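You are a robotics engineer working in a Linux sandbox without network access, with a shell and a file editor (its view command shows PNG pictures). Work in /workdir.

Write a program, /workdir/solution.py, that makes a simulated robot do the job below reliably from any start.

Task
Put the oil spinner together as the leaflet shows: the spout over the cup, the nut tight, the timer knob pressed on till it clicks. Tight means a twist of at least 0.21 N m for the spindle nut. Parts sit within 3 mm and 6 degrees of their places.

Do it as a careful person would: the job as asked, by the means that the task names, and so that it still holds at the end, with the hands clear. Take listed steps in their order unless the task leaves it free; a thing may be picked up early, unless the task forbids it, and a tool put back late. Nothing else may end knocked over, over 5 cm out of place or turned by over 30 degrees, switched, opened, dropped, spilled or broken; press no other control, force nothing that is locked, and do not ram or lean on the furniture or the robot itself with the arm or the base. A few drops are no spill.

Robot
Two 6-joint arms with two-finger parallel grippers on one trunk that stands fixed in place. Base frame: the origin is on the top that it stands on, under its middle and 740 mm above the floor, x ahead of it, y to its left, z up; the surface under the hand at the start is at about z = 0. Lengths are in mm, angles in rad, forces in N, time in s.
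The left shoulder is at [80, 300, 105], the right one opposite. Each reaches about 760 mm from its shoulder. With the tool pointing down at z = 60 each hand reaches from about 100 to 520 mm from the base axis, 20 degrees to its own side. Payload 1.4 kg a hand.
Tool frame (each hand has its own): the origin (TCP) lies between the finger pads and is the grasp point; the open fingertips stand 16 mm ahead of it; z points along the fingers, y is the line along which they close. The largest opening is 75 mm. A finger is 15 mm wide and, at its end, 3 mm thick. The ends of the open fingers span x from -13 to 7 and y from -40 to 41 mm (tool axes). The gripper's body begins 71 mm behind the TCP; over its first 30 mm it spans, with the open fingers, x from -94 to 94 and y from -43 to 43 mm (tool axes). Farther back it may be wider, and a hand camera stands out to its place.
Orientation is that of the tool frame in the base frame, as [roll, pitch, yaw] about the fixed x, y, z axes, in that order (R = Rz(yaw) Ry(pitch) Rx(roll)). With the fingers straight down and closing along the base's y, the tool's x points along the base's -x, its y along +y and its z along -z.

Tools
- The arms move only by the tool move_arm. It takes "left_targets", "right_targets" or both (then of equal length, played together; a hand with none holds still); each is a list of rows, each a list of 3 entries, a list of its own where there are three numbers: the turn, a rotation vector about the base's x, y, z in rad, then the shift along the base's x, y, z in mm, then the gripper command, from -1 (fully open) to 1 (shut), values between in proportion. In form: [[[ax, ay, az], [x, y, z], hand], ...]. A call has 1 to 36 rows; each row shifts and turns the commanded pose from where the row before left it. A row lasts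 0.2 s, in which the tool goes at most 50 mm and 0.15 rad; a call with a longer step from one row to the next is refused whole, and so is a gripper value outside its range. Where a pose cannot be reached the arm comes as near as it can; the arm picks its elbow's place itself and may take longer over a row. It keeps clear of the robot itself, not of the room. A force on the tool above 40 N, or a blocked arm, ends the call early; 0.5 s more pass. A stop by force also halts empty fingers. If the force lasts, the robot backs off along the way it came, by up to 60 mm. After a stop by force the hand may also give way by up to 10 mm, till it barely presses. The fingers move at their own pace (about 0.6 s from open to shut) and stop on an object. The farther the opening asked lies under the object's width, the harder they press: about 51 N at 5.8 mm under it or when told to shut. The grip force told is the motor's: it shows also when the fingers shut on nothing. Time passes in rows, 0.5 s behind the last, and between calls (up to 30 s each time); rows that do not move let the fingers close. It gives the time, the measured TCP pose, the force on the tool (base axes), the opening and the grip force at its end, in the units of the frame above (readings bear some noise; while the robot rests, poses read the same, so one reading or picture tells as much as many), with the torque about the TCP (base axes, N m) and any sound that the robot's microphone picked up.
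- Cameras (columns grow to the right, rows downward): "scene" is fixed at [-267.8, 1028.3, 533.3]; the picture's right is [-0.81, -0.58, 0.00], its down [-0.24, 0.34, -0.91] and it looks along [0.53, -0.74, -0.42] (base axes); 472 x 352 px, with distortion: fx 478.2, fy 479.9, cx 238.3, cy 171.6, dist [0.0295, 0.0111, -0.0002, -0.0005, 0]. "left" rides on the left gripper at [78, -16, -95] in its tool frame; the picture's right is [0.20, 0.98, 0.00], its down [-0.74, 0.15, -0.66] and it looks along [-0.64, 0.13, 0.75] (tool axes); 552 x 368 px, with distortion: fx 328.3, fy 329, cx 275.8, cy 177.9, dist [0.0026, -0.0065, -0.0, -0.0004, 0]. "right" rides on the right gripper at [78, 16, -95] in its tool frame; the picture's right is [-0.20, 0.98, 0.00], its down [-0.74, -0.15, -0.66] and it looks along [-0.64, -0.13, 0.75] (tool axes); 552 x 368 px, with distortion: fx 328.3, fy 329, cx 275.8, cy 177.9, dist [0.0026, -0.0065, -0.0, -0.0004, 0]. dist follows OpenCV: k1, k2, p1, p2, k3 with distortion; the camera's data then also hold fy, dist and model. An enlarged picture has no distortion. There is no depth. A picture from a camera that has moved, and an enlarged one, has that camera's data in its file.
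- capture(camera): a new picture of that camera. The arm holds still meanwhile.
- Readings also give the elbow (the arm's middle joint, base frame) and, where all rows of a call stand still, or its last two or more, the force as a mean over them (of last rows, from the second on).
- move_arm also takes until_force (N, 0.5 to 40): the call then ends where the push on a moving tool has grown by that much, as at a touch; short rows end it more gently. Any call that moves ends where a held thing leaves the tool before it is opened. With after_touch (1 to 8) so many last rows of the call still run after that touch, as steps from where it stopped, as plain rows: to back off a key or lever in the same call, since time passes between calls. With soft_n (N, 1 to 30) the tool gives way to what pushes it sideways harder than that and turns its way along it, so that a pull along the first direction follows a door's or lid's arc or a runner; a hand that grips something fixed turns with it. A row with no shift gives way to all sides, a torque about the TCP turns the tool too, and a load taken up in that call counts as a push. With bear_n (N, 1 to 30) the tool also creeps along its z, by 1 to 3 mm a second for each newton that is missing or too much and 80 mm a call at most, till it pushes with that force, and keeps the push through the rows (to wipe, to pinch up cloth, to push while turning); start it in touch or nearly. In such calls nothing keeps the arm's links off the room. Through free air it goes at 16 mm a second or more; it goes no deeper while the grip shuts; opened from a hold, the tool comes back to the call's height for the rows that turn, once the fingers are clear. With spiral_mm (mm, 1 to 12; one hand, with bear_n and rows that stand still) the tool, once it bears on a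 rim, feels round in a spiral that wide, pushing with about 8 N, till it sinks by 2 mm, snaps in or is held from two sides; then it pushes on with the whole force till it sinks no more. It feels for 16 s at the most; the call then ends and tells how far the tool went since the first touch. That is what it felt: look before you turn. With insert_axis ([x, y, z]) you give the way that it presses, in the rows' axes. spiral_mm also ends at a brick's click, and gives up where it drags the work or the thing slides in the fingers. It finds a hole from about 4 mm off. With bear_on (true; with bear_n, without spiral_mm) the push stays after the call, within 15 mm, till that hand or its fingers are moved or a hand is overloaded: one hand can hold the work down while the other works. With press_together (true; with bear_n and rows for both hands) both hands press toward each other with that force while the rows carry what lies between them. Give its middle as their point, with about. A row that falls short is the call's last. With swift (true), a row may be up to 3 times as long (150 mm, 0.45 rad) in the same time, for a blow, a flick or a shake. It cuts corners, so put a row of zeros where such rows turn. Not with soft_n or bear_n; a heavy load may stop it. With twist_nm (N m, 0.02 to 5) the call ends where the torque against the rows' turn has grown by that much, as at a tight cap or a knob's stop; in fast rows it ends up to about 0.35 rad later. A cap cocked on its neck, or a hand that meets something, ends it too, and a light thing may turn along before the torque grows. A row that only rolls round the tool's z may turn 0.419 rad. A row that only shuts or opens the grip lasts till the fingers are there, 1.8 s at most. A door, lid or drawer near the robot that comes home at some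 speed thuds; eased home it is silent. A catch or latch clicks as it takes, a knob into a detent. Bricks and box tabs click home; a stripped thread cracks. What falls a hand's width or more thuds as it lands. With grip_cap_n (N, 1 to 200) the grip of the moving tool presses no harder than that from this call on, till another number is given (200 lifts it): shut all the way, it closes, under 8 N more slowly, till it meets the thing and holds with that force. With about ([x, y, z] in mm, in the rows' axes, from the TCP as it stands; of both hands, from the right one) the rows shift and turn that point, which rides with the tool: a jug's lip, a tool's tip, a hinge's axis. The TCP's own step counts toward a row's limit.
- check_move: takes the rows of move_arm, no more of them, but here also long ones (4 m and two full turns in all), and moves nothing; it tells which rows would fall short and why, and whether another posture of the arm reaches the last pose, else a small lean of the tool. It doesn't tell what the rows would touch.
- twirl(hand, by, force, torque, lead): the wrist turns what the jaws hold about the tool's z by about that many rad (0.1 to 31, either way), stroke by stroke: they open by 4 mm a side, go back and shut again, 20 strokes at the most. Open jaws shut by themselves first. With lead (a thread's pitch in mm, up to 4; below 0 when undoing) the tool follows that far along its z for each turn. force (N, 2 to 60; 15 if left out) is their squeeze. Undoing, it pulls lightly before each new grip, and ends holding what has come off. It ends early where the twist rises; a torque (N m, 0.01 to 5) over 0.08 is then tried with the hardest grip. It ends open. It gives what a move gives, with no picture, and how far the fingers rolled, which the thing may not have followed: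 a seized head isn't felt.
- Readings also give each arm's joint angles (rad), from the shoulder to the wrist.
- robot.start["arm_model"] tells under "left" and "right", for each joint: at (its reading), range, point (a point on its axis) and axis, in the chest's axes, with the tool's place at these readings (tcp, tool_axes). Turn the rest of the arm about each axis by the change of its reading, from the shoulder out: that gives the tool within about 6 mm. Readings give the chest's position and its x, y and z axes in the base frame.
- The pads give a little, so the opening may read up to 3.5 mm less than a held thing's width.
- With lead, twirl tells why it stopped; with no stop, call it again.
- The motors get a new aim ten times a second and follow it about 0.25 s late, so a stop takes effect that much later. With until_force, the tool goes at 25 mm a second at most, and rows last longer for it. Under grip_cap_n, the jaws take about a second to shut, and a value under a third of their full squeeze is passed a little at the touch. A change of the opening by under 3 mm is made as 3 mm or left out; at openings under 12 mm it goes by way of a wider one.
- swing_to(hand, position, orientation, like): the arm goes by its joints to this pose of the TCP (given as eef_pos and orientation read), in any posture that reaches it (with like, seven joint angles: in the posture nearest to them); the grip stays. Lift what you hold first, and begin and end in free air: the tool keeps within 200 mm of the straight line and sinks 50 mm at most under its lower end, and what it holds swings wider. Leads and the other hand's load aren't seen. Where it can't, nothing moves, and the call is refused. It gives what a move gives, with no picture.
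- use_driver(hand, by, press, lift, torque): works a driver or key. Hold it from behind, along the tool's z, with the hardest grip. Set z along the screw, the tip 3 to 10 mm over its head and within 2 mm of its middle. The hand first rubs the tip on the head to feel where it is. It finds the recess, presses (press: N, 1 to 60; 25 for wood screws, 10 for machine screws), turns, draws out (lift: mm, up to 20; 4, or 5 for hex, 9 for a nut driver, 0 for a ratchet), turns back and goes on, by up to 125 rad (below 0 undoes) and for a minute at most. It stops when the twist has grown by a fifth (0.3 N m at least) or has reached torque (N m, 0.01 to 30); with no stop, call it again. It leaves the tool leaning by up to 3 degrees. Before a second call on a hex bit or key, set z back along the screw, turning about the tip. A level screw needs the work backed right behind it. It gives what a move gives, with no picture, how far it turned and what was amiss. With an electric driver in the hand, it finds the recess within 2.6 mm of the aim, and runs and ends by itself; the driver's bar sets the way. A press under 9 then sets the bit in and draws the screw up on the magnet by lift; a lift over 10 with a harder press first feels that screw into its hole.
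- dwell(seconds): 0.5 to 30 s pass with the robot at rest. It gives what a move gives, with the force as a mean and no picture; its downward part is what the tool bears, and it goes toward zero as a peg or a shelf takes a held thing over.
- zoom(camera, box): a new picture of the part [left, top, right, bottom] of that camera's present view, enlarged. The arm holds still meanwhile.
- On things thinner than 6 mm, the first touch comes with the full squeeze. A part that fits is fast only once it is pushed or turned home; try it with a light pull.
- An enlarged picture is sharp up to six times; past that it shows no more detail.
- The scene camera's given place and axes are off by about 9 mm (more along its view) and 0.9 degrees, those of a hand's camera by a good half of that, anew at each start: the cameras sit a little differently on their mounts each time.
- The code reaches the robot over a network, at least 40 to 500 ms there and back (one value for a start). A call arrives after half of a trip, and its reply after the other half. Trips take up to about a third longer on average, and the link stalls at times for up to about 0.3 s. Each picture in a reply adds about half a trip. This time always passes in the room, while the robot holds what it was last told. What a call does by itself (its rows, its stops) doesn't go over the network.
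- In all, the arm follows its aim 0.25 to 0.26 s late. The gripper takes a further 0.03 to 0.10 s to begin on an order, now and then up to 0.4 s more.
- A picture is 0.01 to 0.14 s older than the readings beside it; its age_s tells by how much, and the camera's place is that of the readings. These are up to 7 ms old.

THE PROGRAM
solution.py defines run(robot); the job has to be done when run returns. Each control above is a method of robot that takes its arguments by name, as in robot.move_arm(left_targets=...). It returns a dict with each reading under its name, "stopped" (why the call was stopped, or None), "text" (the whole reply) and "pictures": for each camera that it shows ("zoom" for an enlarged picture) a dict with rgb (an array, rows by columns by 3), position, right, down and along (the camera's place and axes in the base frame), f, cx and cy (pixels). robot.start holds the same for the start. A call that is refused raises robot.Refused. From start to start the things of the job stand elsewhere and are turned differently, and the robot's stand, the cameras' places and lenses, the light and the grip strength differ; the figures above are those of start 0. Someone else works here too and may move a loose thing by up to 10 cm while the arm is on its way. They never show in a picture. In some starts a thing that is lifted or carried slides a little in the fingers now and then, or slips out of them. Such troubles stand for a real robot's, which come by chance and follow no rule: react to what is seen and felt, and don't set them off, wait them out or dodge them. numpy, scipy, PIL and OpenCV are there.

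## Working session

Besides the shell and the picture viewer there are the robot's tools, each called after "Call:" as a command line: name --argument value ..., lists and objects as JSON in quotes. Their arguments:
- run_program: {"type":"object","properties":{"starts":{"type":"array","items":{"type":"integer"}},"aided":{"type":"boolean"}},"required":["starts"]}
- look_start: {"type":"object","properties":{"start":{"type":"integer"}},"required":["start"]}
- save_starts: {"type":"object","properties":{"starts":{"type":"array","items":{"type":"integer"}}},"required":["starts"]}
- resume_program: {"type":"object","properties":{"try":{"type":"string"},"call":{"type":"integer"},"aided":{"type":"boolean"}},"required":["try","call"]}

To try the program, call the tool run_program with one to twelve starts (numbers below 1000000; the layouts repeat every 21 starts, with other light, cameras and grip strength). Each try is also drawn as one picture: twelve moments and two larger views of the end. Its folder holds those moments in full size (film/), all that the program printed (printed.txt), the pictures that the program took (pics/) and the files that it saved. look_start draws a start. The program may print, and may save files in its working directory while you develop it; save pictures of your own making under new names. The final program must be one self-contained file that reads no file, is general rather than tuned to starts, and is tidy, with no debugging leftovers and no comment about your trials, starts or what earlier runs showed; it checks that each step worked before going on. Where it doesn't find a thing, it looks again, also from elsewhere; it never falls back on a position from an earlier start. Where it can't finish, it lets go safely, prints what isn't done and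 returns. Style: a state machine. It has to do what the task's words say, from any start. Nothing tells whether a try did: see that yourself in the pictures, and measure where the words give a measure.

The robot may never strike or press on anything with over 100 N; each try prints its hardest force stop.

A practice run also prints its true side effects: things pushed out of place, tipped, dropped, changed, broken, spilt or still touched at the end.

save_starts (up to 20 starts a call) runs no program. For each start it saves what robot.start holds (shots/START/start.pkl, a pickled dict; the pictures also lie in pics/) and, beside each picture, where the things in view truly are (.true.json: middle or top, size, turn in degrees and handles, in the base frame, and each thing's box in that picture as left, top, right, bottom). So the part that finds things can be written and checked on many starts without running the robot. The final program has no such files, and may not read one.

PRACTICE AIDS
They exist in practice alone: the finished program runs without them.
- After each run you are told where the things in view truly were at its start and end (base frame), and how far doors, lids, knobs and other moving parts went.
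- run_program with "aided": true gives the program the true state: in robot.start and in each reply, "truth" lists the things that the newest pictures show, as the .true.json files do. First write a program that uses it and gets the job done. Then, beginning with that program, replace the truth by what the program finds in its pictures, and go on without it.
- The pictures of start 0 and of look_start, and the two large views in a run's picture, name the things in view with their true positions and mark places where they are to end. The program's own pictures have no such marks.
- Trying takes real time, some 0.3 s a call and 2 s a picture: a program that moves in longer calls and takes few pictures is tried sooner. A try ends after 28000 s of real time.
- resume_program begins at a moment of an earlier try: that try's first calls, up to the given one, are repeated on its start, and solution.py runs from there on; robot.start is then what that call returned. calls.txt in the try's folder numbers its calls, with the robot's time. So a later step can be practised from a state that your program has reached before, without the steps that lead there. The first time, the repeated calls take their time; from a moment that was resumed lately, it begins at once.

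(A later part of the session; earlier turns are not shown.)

```bash
cd /workdir; cat dev/a_core.py dev/b_shapes.py
```

```text
"""Assembles the oil spinner: cup, drum, seal, hub, basket, nut, lid, timer knob.

The hand cameras fit shape models to edges. One Kalman filter holds the places of
the parts together with the arms' joint and camera errors, so that every picture
also calibrates the arm that took it. Lengths are in mm, angles in rad.
"""
import re
from dataclasses import dataclass, field

import cv2
import numpy as np
from scipy.ndimage import gaussian_filter1d, maximum_filter, maximum_filter1d
from scipy.spatial import ConvexHull
from scipy.spatial.transform import Rotation

PI = np.pi
DEG = PI / 180
UP = np.array([0.0, 0.0, 1.0])
HANDS = ("left", "right")
SIDE = {"left": 1, "right": -1}
OTHER = {"left": "right", "right": "left"}


# ---------------------------------------------------------------- geometry

def turn(axis, angle):
    """Rotation(s) about the x (0), y (1) or z (2) axis."""
    angle = np.asarray(angle, float)
    i, j = (axis + 1) % 3, (axis + 2) % 3
    rot = np.zeros(angle.shape + (3, 3))
    rot[..., axis, axis] = 1
    rot[..., i, i] = rot[..., j, j] = np.cos(angle)
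    rot[..., j, i] = np.sin(angle)
    rot[..., i, j] = -rot[..., j, i]
    return rot


def frame(position=(0, 0, 0), rot=np.eye(3)):
    position, rot = np.asarray(position, float), np.asarray(rot, float)
    pose = np.zeros(np.broadcast_shapes(position.shape[:-1], rot.shape[:-2]) + (4, 4))
    pose[..., :3, :3], pose[..., :3, 3], pose[..., 3, 3] = rot, position, 1
    return pose


def inverse(pose):
    return np.linalg.inv(pose)


def apply(pose, points):
    """Points (n, 3) carried by one pose, or by each of many."""
    return np.asarray(points, float) @ np.swapaxes(pose[..., :3, :3], -1, -2) + pose[..., None, :3, 3]


def from_twist(twist):
    return frame(twist[..., :3], Rotation.from_rotvec(twist[..., 3:]).as_matrix())


def to_twist(pose):
    return np.concatenate([pose[..., :3, 3], Rotation.from_matrix(pose[..., :3, :3]).as_rotvec()], -1)


def shifted(pose, shift):
    return frame(pose[..., :3, 3] + shift, pose[..., :3, :3])


def turned_about(pose, point, angle):
    """The pose turned about the vertical through a point."""
    rot = turn(2, angle)
    return frame(point - rot @ point, rot) @ pose


def wrap(angle):
    return (angle + PI) % (2 * PI) - PI


def yaw_of(pose):
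    return np.arctan2(pose[1, 0], pose[0, 0])


def tilt_of(pose):
    return np.arccos(np.clip(pose[2, 2], -1, 1))


def spread(shift, angle):
    return np.concatenate([np.broadcast_to(shift, 3), np.broadcast_to(angle, 3) * DEG])


# ---------------------------------------------------------------- the arms

TOOL_DOWN = np.diag([-1.0, 1.0, -1.0])
UPPER_ARM = 264.0
FOREARM = np.array([245.0, 0.0, 60.0])
WRIST = 74.0
WRIST_TO_TCP = np.array([44.0, 0.0, 166.25])
JOINT_LOW = np.array([-2.5, -1.536, 0.42, -1.536, -1.35, -2.059])
JOINT_HIGH = np.array([2.5, 2.059, 3.0, 1.536, 1.35, 2.059])
FULL_GAP = 75.0


def root(hand):
    return np.array([60.0, 300.0 * SIDE[hand], 105.0])


def attitude(heading, lean):
    """Tool axes with level jaws, the fingers leaning from the vertical towards the heading."""
    return turn(2, heading) @ turn(1, -np.asarray(lean)) @ TOOL_DOWN


def chain(hand, q):
    """The tool's pose and the arm's joints (shoulder, elbow, wrist, wrist middle)."""
    q = np.moveaxis(np.asarray(q, float), -1, 0)
    plane = turn(2, q[0])
    shoulder = root(hand) + 20 * plane[..., 0]
    elbow = shoulder + UPPER_ARM * (plane @ turn(1, q[1]))[..., 2]
    wrist = elbow + plane @ turn(1, q[1] + q[2] - PI / 2) @ FOREARM
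    rot = plane @ turn(1, q[1] + q[2] + q[3] - PI)
    middle = wrist - WRIST * rot[..., 2]
    rot = rot @ turn(0, q[4]) @ turn(2, q[5]) @ TOOL_DOWN
    return frame(middle + rot @ WRIST_TO_TCP, rot), (shoulder, elbow, wrist, middle)


def forward(hand, q):
    return chain(hand, q)[0]


def solve(hand, pose):
    """Joint angles for tool pose(s), elbow up; a pose out of reach gives a stretched arm."""
    rot = pose[..., :3, :3]
    middle = pose[..., :3, 3] - rot @ WRIST_TO_TCP - root(hand)
    swing = np.arctan2(middle[..., 1], middle[..., 0])
    m = turn(2, -swing) @ rot @ TOOL_DOWN
    pitch = np.arctan2(m[..., 0, 2], m[..., 2, 2])
    out = np.hypot(middle[..., 0], middle[..., 1]) - 20 + WRIST * np.sin(pitch)
    up = middle[..., 2] + WRIST * np.cos(pitch)
    span, fore = np.hypot(out, up), np.linalg.norm(FOREARM)
    corner = np.arccos(np.clip((UPPER_ARM ** 2 + span ** 2 - fore ** 2) / (2 * UPPER_ARM * span), -1, 1))
    lift = PI / 2 - np.arctan2(up, out) - corner
    slope = np.arctan2(up - UPPER_ARM * np.cos(lift), out - UPPER_ARM * np.sin(lift))
    bend = np.arctan2(FOREARM[2], FOREARM[0]) - slope + PI / 2 - lift
    bend = np.where(span < UPPER_ARM + fore, bend, 0.0)
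    return np.stack([swing, lift, bend, wrap(pitch + PI - lift - bend),
                     np.arcsin(np.clip(-m[..., 1, 2], -1, 1)), np.arctan2(m[..., 1, 0], m[..., 1, 1])], -1)


def joint_room(q):
    return np.minimum(q - JOINT_LOW, JOINT_HIGH - q).min(-1)


def gravity_torques(hand, q, load):
    """Rough torques (N m) that the arm's weight and a load (kg, place in the tool) put on the joints."""
    tool, (shoulder, elbow, wrist, middle) = chain(hand, q)
    masses = [(1.4, (shoulder + elbow) / 2, 1), (1.0, (elbow + wrist) / 2, 2), (0.8, middle, 3),
              (0.7, apply(tool, [[-40, 0, -90]])[..., 0, :], 5), (load[0], apply(tool, [load[1]])[..., 0, :], 5)]
    plane = turn(2, q[..., 0])
    side_axis = (plane @ turn(1, q[..., 1:4].sum(-1) - PI))[..., 0]
    joints = [(shoulder, plane[..., 1]), (elbow, plane[..., 1]), (wrist, plane[..., 1]),
              (middle, side_axis), (middle, -tool[..., :3, 2])]
    torques = np.zeros(q.shape)
    for index, (point, axis) in enumerate(joints, 1):
        arm = sum(mass * (place - point) for mass, place, last in masses if last >= index)
        torques[..., index] = 0.00981 * (arm[..., 0] * axis[..., 1] - arm[..., 1] * axis[..., 0])
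    return torques


# ---------------------------------------------------------------- shapes

HOVER = 8.0


@dataclass
class Piece:
    """A convex piece whose outline, between two heights, shows as an edge."""
    points: np.ndarray
    colour: str = ""
    samples: int = 48
    slack: float = 0.25
    heights: tuple = (-np.inf, np.inf)


@dataclass
class Shape:
    """A part: its edges, its bulk as upright cylinders (x, y, radius, low, high, wall), its grip and its seat.

    entry is the height at which it meets the spinner, fall how far it may slide down the spindle
    by itself, and play how well it must line up (mm sideways, degrees of tilt, degrees of turn).
    """
    pieces: list
    solids: list
    radius: float
    height: float
    colour: str = ""
    mass: float = 0.02
    grip_height: float = 0.0
    grip_width: float = 0.0
    squeeze: float = 25.0
    lean: float = 25.0
    seat: tuple = (0, 0, 0)
    entry: float = 0.0
    fall: float = 0.0
    play: tuple = (1.2, 2.0, 12.0)
    skin: np.ndarray = field(init=False)
    opaque: list = None

    def __post_init__(self):
        self.opaque = self.opaque or self.solids
        self.hover = self.entry - self.seat[2] + HOVER
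        self.footprint = max(radius for x, y, radius, *_ in self.solids if x == y == 0)
        self.skin = np.vstack([lathe((radius, low), (radius, (low + high) / 2), (radius, high), at=(x, y),
                                     steps=int(6 + radius / 4)) for x, y, radius, low, high, _ in self.solids])


def lathe(*profile, at=(0, 0), steps=64):
    angles = np.linspace(0, 2 * PI, steps, endpoint=False)
    return np.vstack([np.column_stack([at[0] + r * np.cos(angles), at[1] + r * np.sin(angles), np.full(steps, z)])
                      for r, z in profile])


def fillet(radius, height, size):
    return [(radius - size + size * np.cos(a), height - size + size * np.sin(a)) for a in np.linspace(0, PI / 2, 5)]


def block(xs, ys, zs):
    return np.array([[x, y, z] for x in xs for y in ys for z in zs], float)


def washer(radius, height, bevel, colour):
    body = lathe((radius - bevel, 0), (radius, bevel), (radius, height - bevel), (radius - bevel, height))
    return [Piece(body, colour, 70), Piece(lathe((6.9, height)), "", 16)]


BOARD = 8.0
SPINDLE_TOP = 222.0
TIMER_X = 116.8
RING_X = -130.0
TIMER_BOX = np.vstack([lathe((3.3, 6), *fillet(3.3, 55.1, 3.3), at=(x, y), steps=16)
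                       for x in (73, 142) for y in (-26.8, 26.8)])
SPOUT = np.vstack([lathe((5.8, 0), steps=20)[:, ::-1] + end for end in ([88.7, 0, 9.6], [128.3, 0, 8.6])])
PRONG = np.vstack([block((-96.1, -91.4), (7.6, 12.6), (70, 96.9)), block((-96.1, -91.4), (11, 12.6), [102.9])])
LID_KNOB = [(0, 0, 15.6, 46.8, 60, 0), (0, 0, 11.8, 34, 46.8, 0)]
SHAPES = {
    "base": Shape(
        [Piece(lathe((90.2, 8), *fillet(90.2, 84.3, 9)), "blue", 90, 0.4),
         Piece(TIMER_BOX, "blue", 50, 0.4),
         Piece(lathe((4.7, 109), (4.7, 204), steps=24), "", 50, 0.25, (111, 202)),
         Piece(lathe((3.7, 204), (3.7, 220), (2.7, SPINDLE_TOP), steps=24), "", 24, 0.25, (206, np.inf)),
         Piece(lathe((15.1, 85), (15.1, 104.4), (10.5, 109)), "", 20, 0.4),
         Piece(lathe((3, 55), (3, 67.5), (2, 69), at=(TIMER_X, 0), steps=24), "", 14, 0.25, (56, np.inf))]
        + [Piece(PRONG * [1, side, 1], "black", 14, 0.4, (84, np.inf)) for side in (1, -1)],
        [(0, 0, 90.2, 6, 78, 0), (0, 0, 84, 78, 84.5, 0), (0, 0, 15, 84, 107, 0), (0, 0, 4.5, 107, SPINDLE_TOP, 0),
         (TIMER_X, 0, 3, 55, 69, 0), (RING_X, 0, 32, 0, 15, 3), (-94, -10, 3.2, 70, 103, 0), (-94, 10, 3.2, 70, 103, 0)]
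        + [(x, y, 17, 0, 55, 0) for x in (95, 113, 131) for y in (-15, 15)]
        + [(x, 0, radius, 0, 5, 0) for x, radius in ((-120, 58), (0, 105), (105, 55))],
        90.5, 80, "blue"),
    "cup": Shape(
        [Piece(lathe((25.4, 0), (26.4, 1), (28, 56)), "yellow", 70), Piece(lathe((26.4, 56)), "", 40)],
        [(0, 0, 27.2, 0, 56, 2)], 28, 56, "yellow",
        grip_height=42, grip_width=55, squeeze=9, seat=(RING_X, 0, 8), entry=16, play=(1.0, 2.0, 12.0)),
    "drum": Shape(
        [Piece(lathe((90, 126.5), (89, 128)), "", 80, 0.3), Piece(lathe((86, 127)), "", 80, 0.3),
         Piece(lathe((85.8, 0), (89, 3.2), (89, 120)), "", 70, 0.4, (-1, 118)), Piece(SPOUT, "", 30, 0.3),
         Piece(lathe((19.4, 16.8)), "", 16, 0.5)],
        [(0, 0, 89, 0, 128, 3), (0, 0, 87, 0, 2, 0), (0, 0, 19.5, 0, 17, 3)]
        + [(x, 0, 6, 3, 15, 0) for x in (98, 110, 122)],
        88, 128, "steel", mass=0.35, grip_height=108, grip_width=3, squeeze=200, lean=52,
        seat=(0, 0, 85), entry=SPINDLE_TOP, play=(1.3, 0.9, 0.6)),
    "seal": Shape(washer(22, 12, 1.5, "red"), [(0, 0, 22, 0, 12, 0)], 21, 12, "red",
                  grip_height=10.5, grip_width=44, squeeze=14, seat=(0, 0, 109), entry=SPINDLE_TOP, fall=55),
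    "hub": Shape(washer(27, 16, 0.8, "brass"), [(0, 0, 27, 0, 16, 0)], 26.5, 16, "brass", mass=0.2,
                 grip_height=11.5, grip_width=54, squeeze=30, seat=(0, 0, 121), entry=SPINDLE_TOP, fall=45),
    "basket": Shape(
        [Piece(lathe((75, 68.5), (74, 70)), "", 80, 0.3), Piece(lathe((72.4, 69)), "", 80, 0.3),
         Piece(lathe((10.7, 3), (10.7, 70)), "", 40, 0.3, (10, np.inf)), Piece(lathe((5.6, 69)), "black", 14, 0.4),
         Piece(lathe((74.4, 0), (74.4, 66)), "", 40, 0.8, (4, 64))],
        [(0, 0, 75, 0, 70, 2.5), (0, 0, 73, 0, 2, 0), (0, 0, 10.7, 0, 70, 0)], 73.7, 70, "steel", mass=0.2,
        grip_height=54, grip_width=21.4, squeeze=35, seat=(0, 0, 137), entry=SPINDLE_TOP, play=(0.9, 1.0, 12.0)),
    "nut": Shape(
        [Piece(lathe((15.2, 9.9), (15.8, 10.5), (15.8, 23.4), (15.2, 24)), "black", 60),
         Piece(lathe((7.8, 0), (7.8, 9.9)), "black", 24), Piece(lathe((4.2, 24)), "", 12)],
        [(0, 0, 16, 10, 24, 0), (0, 0, 7.8, 0, 10, 0)], 15.5, 24, "black",
        grip_height=19, grip_width=32, squeeze=22, lean=32, seat=(0, 0, 207), entry=SPINDLE_TOP,
        play=(0.7, 1.5, 12.0)),
    "lid": Shape(
        [Piece(lathe((14.6, 46.8), (15.6, 47.8), *fillet(15.6, 60, 2)), "black", 44),
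         Piece(lathe((11.8, 34), (11.8, 46.8)), "black", 16, 0.4), Piece(lathe((92, 7.3), (92, 9.3)), "", 100, 0.4)],
        LID_KNOB + [(0, 0, 92, 7, 11, 0), (0, 0, 84.5, 0, 16, 0),
         (0, 0, 68, 16, 26, 0), (0, 0, 42, 26, 35, 0)], 15, 60, "black", mass=0.12,
        grip_height=55, grip_width=31, squeeze=30, lean=35, seat=(0, 0, 206), entry=213,
        play=(0.9, 1.0, 12.0), opaque=LID_KNOB),
    "knob": Shape(
        [Piece(lathe((15, 0), (15, 12), (13.2, 20), (12, 21)), "white", 60),
         Piece(lathe((12.7, 20.5)), "white", 30, 0.7)], [(0, 0, 15, 0, 21, 0)],
        13.5, 21, "white", grip_height=13, grip_width=30, squeeze=200, lean=0, seat=(TIMER_X, 0, 60.5), entry=69,
        play=(0.6, 1.5, 8.0)),
}
ORDER = ("cup", "drum", "seal", "hub", "basket", "nut", "lid", "knob")

# A finger, from its inner face outwards: height along the tool, reach along -x, thickness.
FINGER_LEVELS = [(16, -6, 3.5), (7, -14, 5), (-4, -25, 7.5), (-15, -38, 12), (-27, -54, 17), (-36, -72, 22),
                 (-43, -96, 27), (-57, -96, 28), (-70, -94, 22)]
FINGER = np.vstack([block(np.linspace(6.5, reach, int((6.5 - reach) / 11) + 2), (1, thickness), [z])
                    for z, reach, thickness in FINGER_LEVELS])
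FINGER_PLANES = np.unique(ConvexHull(FINGER).equations.round(5), axis=0)
HOUSING = block(np.linspace(-94, 6, 7), np.linspace(-43, 43, 6), (-71, -88))
HOUSING_PLANES = np.unique(ConvexHull(np.vstack([HOUSING, block((-75, -13), (-31, 31), [-200])])).equations.round(5),
                           axis=0)
TIP = np.vstack([block((5.4, -5.3), (1.1, 2.7), [16]), block((6.4, -6.3), (1.1, 3.7), [15]),
                 block((6.5, -23.1), (1.1, 7), [-4])])
FINGERTIPS = [Piece((TIP + [0, FULL_GAP / 2, 0]) * [1, side, 1], "black", 50, 0.2, (-2, np.inf)) for side in (1, -1)]
PAD = np.array([0.0, 0.0, 10.0])
```

```bash
cd /workdir; cat dev/c_world.py dev/e_plan.py
```

```text
# ---------------------------------------------------------------- what is known of the world

ARM_DOUBT = np.concatenate([np.array([0.6, 0.8, 0.8, 3.0, 1.6, 2.4]) * DEG, np.array([0, 0.1, 0.15, 0.3, 0.4, 0.4]) * DEG,
                            np.array([0.12, 0.15, 0.15, 0.25, 0.25, 0.25]) * DEG, spread([3, 3, 6], 0.5),
                            spread(2.5, [0.4, 0.8, 0.1])])
OFFSETS, FLEX, WANDER, MOUNT, STAND = (slice(k, k + 6) for k in range(0, 30, 6))


class World:
    """A Kalman filter over both arms' errors and the poses of the parts.

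    An arm's true joints are its readings plus fixed offsets, flex under gravity and a
    slowly wandering rest; the arm as a whole also stands a little off. A part's pose is
    kept relative to what carries it: the table (None), the spinner's base or a hand.
    """

    def __init__(self, mounts, joints):
        self.mounts, self.joints, self.first_joints = mounts, dict(joints), joints
        self.slots = {hand: slice(30 * i, 30 * i + 30) for i, hand in enumerate(HANDS)}
        self.slots.update({name: slice(60 + 6 * i, 66 + 6 * i) for i, name in enumerate(SHAPES)})
        self.state = np.zeros(60 + 6 * len(SHAPES))
        self.covariance = np.diag(np.concatenate([ARM_DOUBT, ARM_DOUBT, np.zeros(6 * len(SHAPES))]) ** 2)
        self.poses, self.carrier = {}, {}
        self.gap = dict.fromkeys(HANDS, FULL_GAP)
        self.unexplored = SPINDLE_TOP + 15
        self.leaflet_x = 535.0

    def held(self, hand):
        return next((name for name in self.poses if self.carrier[name] == hand), None)

    def load(self, hand):
        name = self.held(hand)
        if name is None:
            return 0.0, np.zeros(3)
        return SHAPES[name].mass, apply(self.poses[name], [UP * SHAPES[name].height / 3])[0]

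    def joint_errors(self, hand, q, state=None):
        arm = (self.state if state is None else state)[..., self.slots[hand]]
        return arm[..., OFFSETS] + arm[..., FLEX] * gravity_torques(hand, q, self.load(hand)) + arm[..., WANDER]

    def stand(self, hand, state=None):
        """How the whole arm is displaced. In its first posture the TCP is about where it reads."""
        arm, first = (self.state if state is None else state)[..., self.slots[hand]], self.first_joints[hand]
        offset = forward(hand, first + arm[..., OFFSETS])[..., :3, 3]
        return frame(forward(hand, first)[:3, 3]) @ from_twist(arm[..., STAND]) @ frame(-offset)

    def forward(self, hand, q, state=None):
        """The tool's true pose at some joint readings."""
        return self.stand(hand, state) @ forward(hand, q + self.joint_errors(hand, q, state))

    def solve(self, hand, pose):
        """The joint readings at which the tool truly has some pose(s)."""
        q = solve(hand, inverse(self.stand(hand)) @ pose)
        return q - self.joint_errors(hand, q - self.state[self.slots[hand]][OFFSETS])

    def tool(self, hand, state=None):
        return self.forward(hand, self.joints[hand], state)

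    def links(self, hand):
        centres, radii = link_spheres(hand, self.joints[hand] + self.joint_errors(hand, self.joints[hand]))
        return apply(self.stand(hand), centres), radii

    def mount(self, hand, state=None):
        return self.mounts[hand] @ from_twist((self.state if state is None else state)[..., self.slots[hand]][..., MOUNT])

    def camera(self, hand, state=None):
        return self.tool(hand, state) @ self.mount(hand, state)

    def pose(self, name, state=None):
        if name in HANDS:
            return self.tool(name, state)
        pose = self.poses[name] if state is None else self.poses[name] @ from_twist(state[..., self.slots[name]])
        return pose if self.carrier[name] is None else self.pose(self.carrier[name], state) @ pose

    def position(self, name):
        return self.pose(name)[:3, 3]

    def read(self, hand, joints, gap):
        """Takes new readings; the farther the arm went, the less its wandering error stays the same."""
        travel = np.linalg.norm(joints - self.joints[hand])
        kept = np.exp(-travel / 1.0 - (0.01 if travel > 0.004 else 0))
        index = np.arange(len(self.state))[self.slots[hand]][WANDER]
        self.state[index] *= kept
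        self.covariance[index] *= kept
        self.covariance[:, index] *= kept
        self.covariance[index, index] += (1 - kept ** 2) * ARM_DOUBT[WANDER] ** 2
        self.joints[hand], self.gap[hand] = joints, gap

    def put(self, name, pose, doubt, carrier=None):
        """Starts a part's estimate afresh from a pose in the base frame."""
        slot = self.slots[name]
        self.poses[name] = pose if carrier is None else inverse(self.pose(carrier)) @ pose
        self.carrier[name] = carrier
        self.covariance[slot], self.covariance[:, slot] = 0, 0
        self.covariance[slot, slot] = np.diag(doubt ** 2)

    def hand_over(self, name, carrier):
        """Gives a part another carrier, keeping what is known of its pose."""
        states = self.state + 1e-5 * np.vstack([np.zeros(len(self.state)), np.eye(len(self.state))])
        poses = self.pose(name, states)
        if carrier:
            poses = inverse(self.pose(carrier, states)) @ poses
        change = np.eye(len(self.state))
        change[self.slots[name]] = to_twist(inverse(poses[0]) @ poses[1:]).T / 1e-5
        self.covariance = change @ self.covariance @ change.T
        self.poses[name], self.carrier[name] = poses[0], carrier

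    def loosen(self, name, covariance):
        self.covariance[self.slots[name], self.slots[name]] += covariance

    def about_pads(self, name, doubt):
        """The covariance that a held part's pose gets from sliding and turning between the finger pads."""
        pads = apply(inverse(self.poses[name]), [PAD])[0]
        lever = np.eye(6)
        lever[:3, 3:] = np.cross(pads, np.eye(3)).T
        return lever @ np.diag(doubt ** 2) @ lever.T

    def forget(self, name):
        self.poses.pop(name, None)
        self.carrier.pop(name, None)

    def snapshot(self):
        return self.state.copy(), self.covariance.copy(), dict(self.poses), dict(self.carrier)

    def restore(self, snapshot):
        self.state, self.covariance, self.poses, self.carrier = (item.copy() for item in snapshot)

    def linearise(self, viewer, name, state):
        """A thing's pose in a hand's camera or in a part's frame, and how its twist changes with the state."""
        step = 1e-5
        states = state + step * np.vstack([np.zeros(len(state)), np.eye(len(state))])
        poses = inverse((self.camera if viewer in HANDS else self.pose)(viewer, states)) @ self.pose(name, states)
        return poses[0], to_twist(inverse(poses[0]) @ poses[1:]).T / step

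    def expect(self, viewer, name):
        pose, jacobian = self.linearise(viewer, name, self.state)
        return pose, jacobian @ self.covariance @ jacobian.T + np.diag(spread(0.1, 0.03) ** 2)

    def update(self, hand, name, fit):
        change = np.zeros(len(self.state))
        for _ in range(3):
            pose, jacobian = self.linearise(hand, name, self.state + change)
            twist = to_twist(inverse(fit.pose) @ pose) - jacobian @ change
            cross = self.covariance @ jacobian.T
            gain = cross @ np.linalg.inv(np.eye(6) + fit.information @ jacobian @ cross)
            change = gain @ (fit.vector - fit.information @ twist)
        self.state += change
        self.covariance -= gain @ fit.information @ cross.T
        self.covariance = (self.covariance + self.covariance.T) / 2
        for part in self.poses:
            self.poses[part] = self.poses[part] @ from_twist(self.state[self.slots[part]])
        self.state[60:] = 0

    def hidden(self, eye, points, ignore=(), hands=HANDS):
        """Which points (base frame) the parts and the arms hide from an eye."""
        result = np.zeros(np.broadcast_shapes(eye.shape, points.shape)[:-1], bool)
        for name in self.poses:
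            if name not in ignore:
                back = inverse(self.pose(name))
                result |= behind_solids(apply(back, eye), apply(back, points), SHAPES[name].opaque)
        for hand in hands:
            back = inverse(self.tool(hand))
            result |= behind_gripper(apply(back, eye), apply(back, points), self.gap[hand], 1.5)
            centres, radii = self.links(hand)
            result |= behind_spheres(eye, points, centres[4:], 0.7 * radii[4:])
        return result

    def clearance(self, hand, q, gap=None, held=None, ignore=(), floor=BOARD, finger_floor=None):
        """The least distance from the arm, at each row of joint angles, to anything around it.

        held is a (name, pose in the tool) pair. floor is the height below which things may lie.
        """
        q = q + self.joint_errors(hand, q)
        points, radii, tool_count = arm_spheres(hand, q, self.gap[hand] if gap is None else gap, self.mounts[hand])
        if held:
            skin = apply(forward(hand, q) @ held[1], SHAPES[held[0]].skin).astype(np.float32)
            points = np.concatenate([skin, points], 1)
            radii = np.concatenate([np.zeros(skin.shape[1], np.float32), radii])
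            tool_count += skin.shape[1]
        shoulder, elbow = chain(hand, q)[1][:2]
        upper = np.stack([shoulder + share * (elbow - shoulder) for share in (0, 0.25, 0.5)], 1)
        own = np.linalg.norm(points[:, :tool_count:2, None] - upper[:, None], axis=-1).min(-1) - 54
        foot = solid_distance(points[:, :tool_count], radii[:tool_count], [(*root(hand)[:2], 98, -50, 60, 0)])
        points = apply(self.stand(hand), points)
        x, y, z = np.moveaxis(points, -1, 0)
        floor = np.where(radii > 0, floor, floor if finger_floor is None else finger_floor)
        spinner_y = self.position("base")[1] if "base" in self.poses else 0.0
        leaflet = np.maximum(np.maximum((self.leaflet_x + 0.58 * z - x) * 0.86, abs(y - spinner_y) - 250), z - 270)
        pole = np.hypot(x + np.maximum(z - 60, 0) * 0.15, y) - 55
        least = (np.minimum(np.minimum(z - floor, 730 - x), np.minimum(leaflet, pole)) - radii).min(1)
        for name in self.poses:
            if name not in ignore and self.carrier[name] != hand:
                local = apply(inverse(self.pose(name)).astype(np.float32), points)
                least = np.minimum(least, solid_distance(local, radii, SHAPES[name].solids))
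        if OTHER[hand] not in ignore:
            least = np.minimum(least, sphere_distance(points[:, ::2], radii[::2], *self.links(OTHER[hand])) - 12)
        return np.minimum(np.minimum(least, foot), (own - radii[:tool_count:2]).min(1))


def solid_distance(points, radii, solids):
    least = np.full(len(points), 1e3)
    reach = max(np.hypot(x, y) + radius for x, y, radius, *_ in solids)
    near = (np.hypot(points[..., 0], points[..., 1]) < reach + radii + 40) & (points[..., 2] < SPINDLE_TOP + radii + 40)
    if near.any():
        rows, columns = np.nonzero(near)
        px, py, pz = points[near].T
        distance = np.full(len(rows), 1e3)
        for x, y, radius, low, high, wall in solids:
            out = np.hypot(px - x, py - y) - radius
            out = np.maximum(out, -out - wall) if wall else out
            over = np.maximum(low - pz, pz - high)
            gap = np.hypot(np.maximum(out, 0), np.maximum(over, 0)) + np.minimum(np.maximum(out, over), 0)
            distance = np.minimum(distance, gap)
        np.minimum.at(least, rows, distance - radii[columns])
    return least


def sphere_distance(points, radii, centres, sizes):
    squares = (points ** 2).sum(-1)[..., None] - 2 * points @ centres.T + (centres ** 2).sum(-1)
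    return ((np.sqrt(np.maximum(squares, 0)) - sizes).min(-1) - radii).min(-1)


def link_spheres(hand, q):
    """A few large spheres that cover a whole arm."""
    tool, (shoulder, elbow, wrist, middle) = chain(hand, q)
    gripper = apply(tool, [[0, -30, -8], [0, 30, -8], [-45, -25, -62], [-45, 25, -62], [-44, 0, -125],
                           [80, 0, -100], [30, 0, -110]])
    links = [shoulder - 70 * UP, middle] + [a + share * (b - a) for a, b in ((shoulder, elbow), (elbow, wrist))
                                            for share in (0.1, 0.4, 0.7, 1.0)]
    return np.vstack([gripper, links]), np.array([30, 30, 62, 62, 50, 34, 25, 60, 70] + [55] * 8)


def gripper_spheres(gap, mount):
    """Points with radii on the gripper and its camera, in the tool's frame."""
    camera = mount[:3, 3] - 6 * mount[:3, 2]
    stalk = [camera + share * (np.array([-18, 0, -118]) - camera) for share in np.linspace(0.15, 0.9, 7)]
    fingers = [(FINGER + [0, gap / 2, 0]) * [1, side, 1] for side in (1, -1)]
    motors = [[-44, 0, -108], [-44, 0, -135], [-44, 0, -166], [-85, 0, -103]]
    points = np.vstack([camera, stalk, motors, *fingers, HOUSING])
    radii = np.zeros(len(points))
    radii[:12] = [14] + [7] * 7 + [32, 32, 36, 20]
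    return points, radii


def arm_spheres(hand, q, gap, mount):
    """Points with radii on the gripper and the outer links, for rows of joint angles."""
    tool, (_, elbow, wrist, middle) = chain(hand, q)
    local, radii = gripper_spheres(gap, mount)
    outward = (turn(2, q[:, 0]) @ turn(1, q[:, 1:4].sum(-1) - PI))[..., 0]
    links = [middle + 55 * outward, middle + 80 * outward, (wrist + middle) / 2]
    links += [wrist + share * (elbow - wrist) for share in (0, 0.2, 0.4, 0.6, 0.8)]
    points = np.concatenate([apply(tool, local), np.stack(links, 1)], 1)
    return points.astype(np.float32), np.concatenate([radii, [38, 38, 40] + [48] * 5]).astype(np.float32), len(local)


# ---------------------------------------------------------------- planning

HEADINGS = np.arange(-180, 180, 6) * DEG
APPROACH = 42.0
LIFT = 40.0
ENOUGH = 7.0


@dataclass
class Plan:
    """A hand, its pose in the part's frame, and a resting place on the way (None: straight to the seat)."""
    hand: str
    grasp: np.ndarray
    rest: np.ndarray = None
    margin: float = 0.0


def seat_of(name):
    """A part's final pose in the spinner's frame; the drum's spout points to the cup."""
    return frame(SHAPES[name].seat, turn(2, PI))


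def open_gap(name, slack):
    return min(SHAPES[name].grip_width + slack + (8 if name == "drum" else 0), FULL_GAP)


def grasps_of(name):
    """Tool poses in a part's frame, and their leans. Along a row they differ only by the part's symmetry."""
    shape = SHAPES[name]
    if name == "drum":
        lean, side, place = (a.reshape(-1, 1) for a in np.meshgrid(np.arange(40, 76, 5) * DEG, (1, -1), HEADINGS))
        pads = np.stack([shape.radius * np.cos(place), shape.radius * np.sin(place), shape.grip_height + 0 * place], -1)
        return frame(pads, attitude(place + side * (PI / 2 + 0.04), lean)) @ frame(-PAD), lean[:, 0]
    lean, heading = np.meshgrid(np.arange(-55, 76, 5) * DEG, HEADINGS, indexing="ij")
    return frame(shape.grip_height * UP, attitude(heading, lean)) @ frame(-PAD), lean[:, 0]


def longest_run(flags):
    """The start and length of the longest stretch of true flags on a ring."""
    runs = [(np.argmin(np.append(np.roll(flags, -first), False)), first) for first in range(len(flags))]
    return max(runs)[::-1]


def roomiest(margins):
    """The index of a good margin on a ring that also has good neighbours."""
    return np.argmax(margins + gaussian_filter1d(margins.clip(0), 3, mode="wrap") * (margins > margins.max() - 3))


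class Planner:
    """Chooses hands, grasps and resting places by the margin (mm) that they leave to obstacles and joint limits."""

    def __init__(self, world):
        self.world = world

    def margins(self, hand, name, ways, gap, ground):
        """The least margin over several arrays of tool poses."""
        joints = [self.world.solve(hand, tools) for tools in ways]
        margin = np.minimum(100 * np.min([joint_room(q) for q in joints], axis=0), 22.0)
        for q in joints:
            fine = margin > 2
            margin[~fine] = 0
            if fine.any():
                free = self.world.clearance(hand, q[fine], gap, None, [name, OTHER[hand]], BOARD, ground - 9)
                margin[fine] = np.minimum(margin[fine], free)
        return margin

    def at_rest(self, hand, name, pose, grasps, own=True):
        """Margins for taking a part from a place, or for setting it down there."""
        tools, gap = pose @ grasps, open_gap(name, 16)
        margin = self.margins(hand, name, [tools, tools @ frame(-APPROACH * UP), shifted(tools, LIFT * UP)], gap,
                              min(pose[2, 3], BOARD))
        if not own:
            return margin
        points, radii = gripper_spheres(gap, self.world.mounts[hand])
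        return np.minimum(margin, 3 * solid_distance(apply(grasps[:, 0], points), radii, SHAPES[name].solids)[:, None])

    def at_seat(self, hand, name, grasps):
        """Margins for lowering a part into its seat."""
        shape = SHAPES[name]
        tools = self.world.pose("base") @ seat_of(name) @ grasps
        rises = np.linspace(shape.fall, shape.hover + 8, 3)
        return self.margins(hand, name, [shifted(tools, rise * UP) for rise in rises], open_gap(name, 4), 6)

    def later(self, name, work):
        """Does some planning work in the world as it will be when a part's turn comes."""
        now = self.world.snapshot()
        for earlier in ORDER[:ORDER.index(name)]:
            self.world.put(earlier, self.world.pose("base") @ seat_of(earlier), np.zeros(6), "base")
        result = work()
        self.world.restore(now)
        return result

    def seating_poses(self, hand, name):
        """The turns about its own axis with which the held part can be seated, and their margins."""
        spins = frame(rot=turn(2, np.zeros(1) if name == "drum" else HEADINGS))
        return seat_of(name) @ spins, self.at_seat(hand, name, spins @ inverse(self.world.poses[name]))

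    def resting_poses(self, hand, name, rest):
        spins = frame(rot=turn(2, np.zeros(1) if name == "drum" else HEADINGS))
        return rest @ spins, self.at_rest(hand, name, rest, (spins @ inverse(self.world.poses[name]))[None], False)[0]

    def stroke(self):
        """The hand, lean and first and last heading of the longest clockwise sweep round the nut."""
        options, leans = [], np.arange(20, 66, 5) * DEG
        lean, heading = np.meshgrid(leans, HEADINGS, indexing="ij")
        seat = self.world.position("base") + (SHAPES["nut"].seat[2] + SHAPES["nut"].grip_height) * UP
        tools = frame(seat, attitude(heading, lean)) @ frame(-PAD)
        for hand in HANDS:
            margins = self.margins(hand, "nut", [tools, shifted(tools, 8 * UP)], open_gap("nut", 14), 6)
            for row, margin in zip(leans, margins):
                first, count = longest_run(margin > 6)
                span = min(count - 1, 26) * 6 * DEG
                middle = HEADINGS[first] + (count - 1) * 3 * DEG
                options.append((span - 0.5 * row, hand, row, middle + span / 2, middle - span / 2))
        return max(options)[1:]

    def resting_places(self, name, avoid=()):
        """Free poses where a part can be set down to be taken anew, the likelier ones first."""
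        world, shape = self.world, SHAPES[name]
        here = world.position(name)
        places = block(np.arange(130, 480, 25), np.arange(-400, 440, 25), [BOARD / 2])
        places = places[np.argsort(np.hypot(places[:, 0] - 250, places[:, 1] - world.position("base")[1] / 2))]
        poses = frame(places)
        if name == "drum":
            places = here + block((0, -40), (0, -40, 40), [0])
            poses = frame(places[:, None], turn(2, np.arange(0, 360, 20) * DEG)).reshape(-1, 4, 4)
        skins = apply(poses, shape.skin)
        free = np.min([np.linalg.norm(skins[..., :2] - root(hand)[:2], axis=-1).min(1) - 90 for hand in HANDS], axis=0)
        for other in world.poses:
            if other != name:
                local = apply(inverse(world.pose(other)), skins)
                free = np.minimum(free, solid_distance(local, np.zeros(len(shape.skin)), SHAPES[other].solids))
        for place in avoid:
            free[np.linalg.norm(poses[:, :2, 3] - place[:2], axis=1) < 20] = 0
        poses = poses[free > (12 if name == "drum" else 25)]
        return list(poses[:30] if name == "drum" else poses[:100:4])

    def ledges(self, name):
        """Raised places on the spinner from which the knob can be taken at a steep lean."""
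        if name != "knob":
            return []
        corners = [[132, 15, 55], [132, -15, 55], [0, 0, SHAPES["lid"].seat[2] + SHAPES["lid"].height]]
        return [self.world.pose("base") @ frame(place) for place in corners[:2 + (self.world.carrier.get("lid") == "base")]]

    def plan(self, name, avoid=(), shunned=()):
        """The best way to bring a part nearer to its seat; None if there is none."""
        grasps, leans = grasps_of(name)
        pose = self.world.pose(name)
        liking = -abs(leans / DEG - SHAPES[name].lean) * 0.08
        taking = {hand: self.at_rest(hand, name, pose, grasps) for hand in HANDS}
        seating = self.later(name, lambda: {hand: self.at_seat(hand, name, grasps).max(1) for hand in HANDS})
        for hand, grasp in shunned:
            taking[hand][np.linalg.norm(grasps[..., :3, :3] - grasp[:3, :3], axis=(-1, -2)) < 0.4] -= 4

        def best(leaving, rest):
            options = []
            for hand in HANDS:
                margin = np.minimum(taking[hand].max(1), leaving[hand])
                row = np.argmax(margin + liking * (margin > ENOUGH) - 9 * (margin <= ENOUGH))
                options.append(Plan(hand, grasps[row, roomiest(taking[hand][row])], rest, margin[row]))
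            return max(options, key=lambda option: option.margin)

        choice = best(seating, None)
        if choice.margin > ENOUGH:
            return choice
        for rest in self.ledges(name) + self.resting_places(name, avoid):
            onward = self.later(name, lambda: max(np.minimum(self.at_rest(hand, name, rest, grasps).max(1),
                                                             seating[hand]).max() for hand in HANDS))
            if onward > choice.margin + 1.5:
                option = best({hand: np.minimum(self.at_rest(hand, name, rest, grasps).max(1), 4 + onward)
                               for hand in HANDS}, rest)
                option.margin = min(option.margin, onward) - 1.5
                choice = max(choice, option, key=lambda plan: plan.margin)
            if choice.margin > min(11, max(row.max() for row in seating.values()) - 3):
                break
        return choice if choice.margin > 1.5 else None
```

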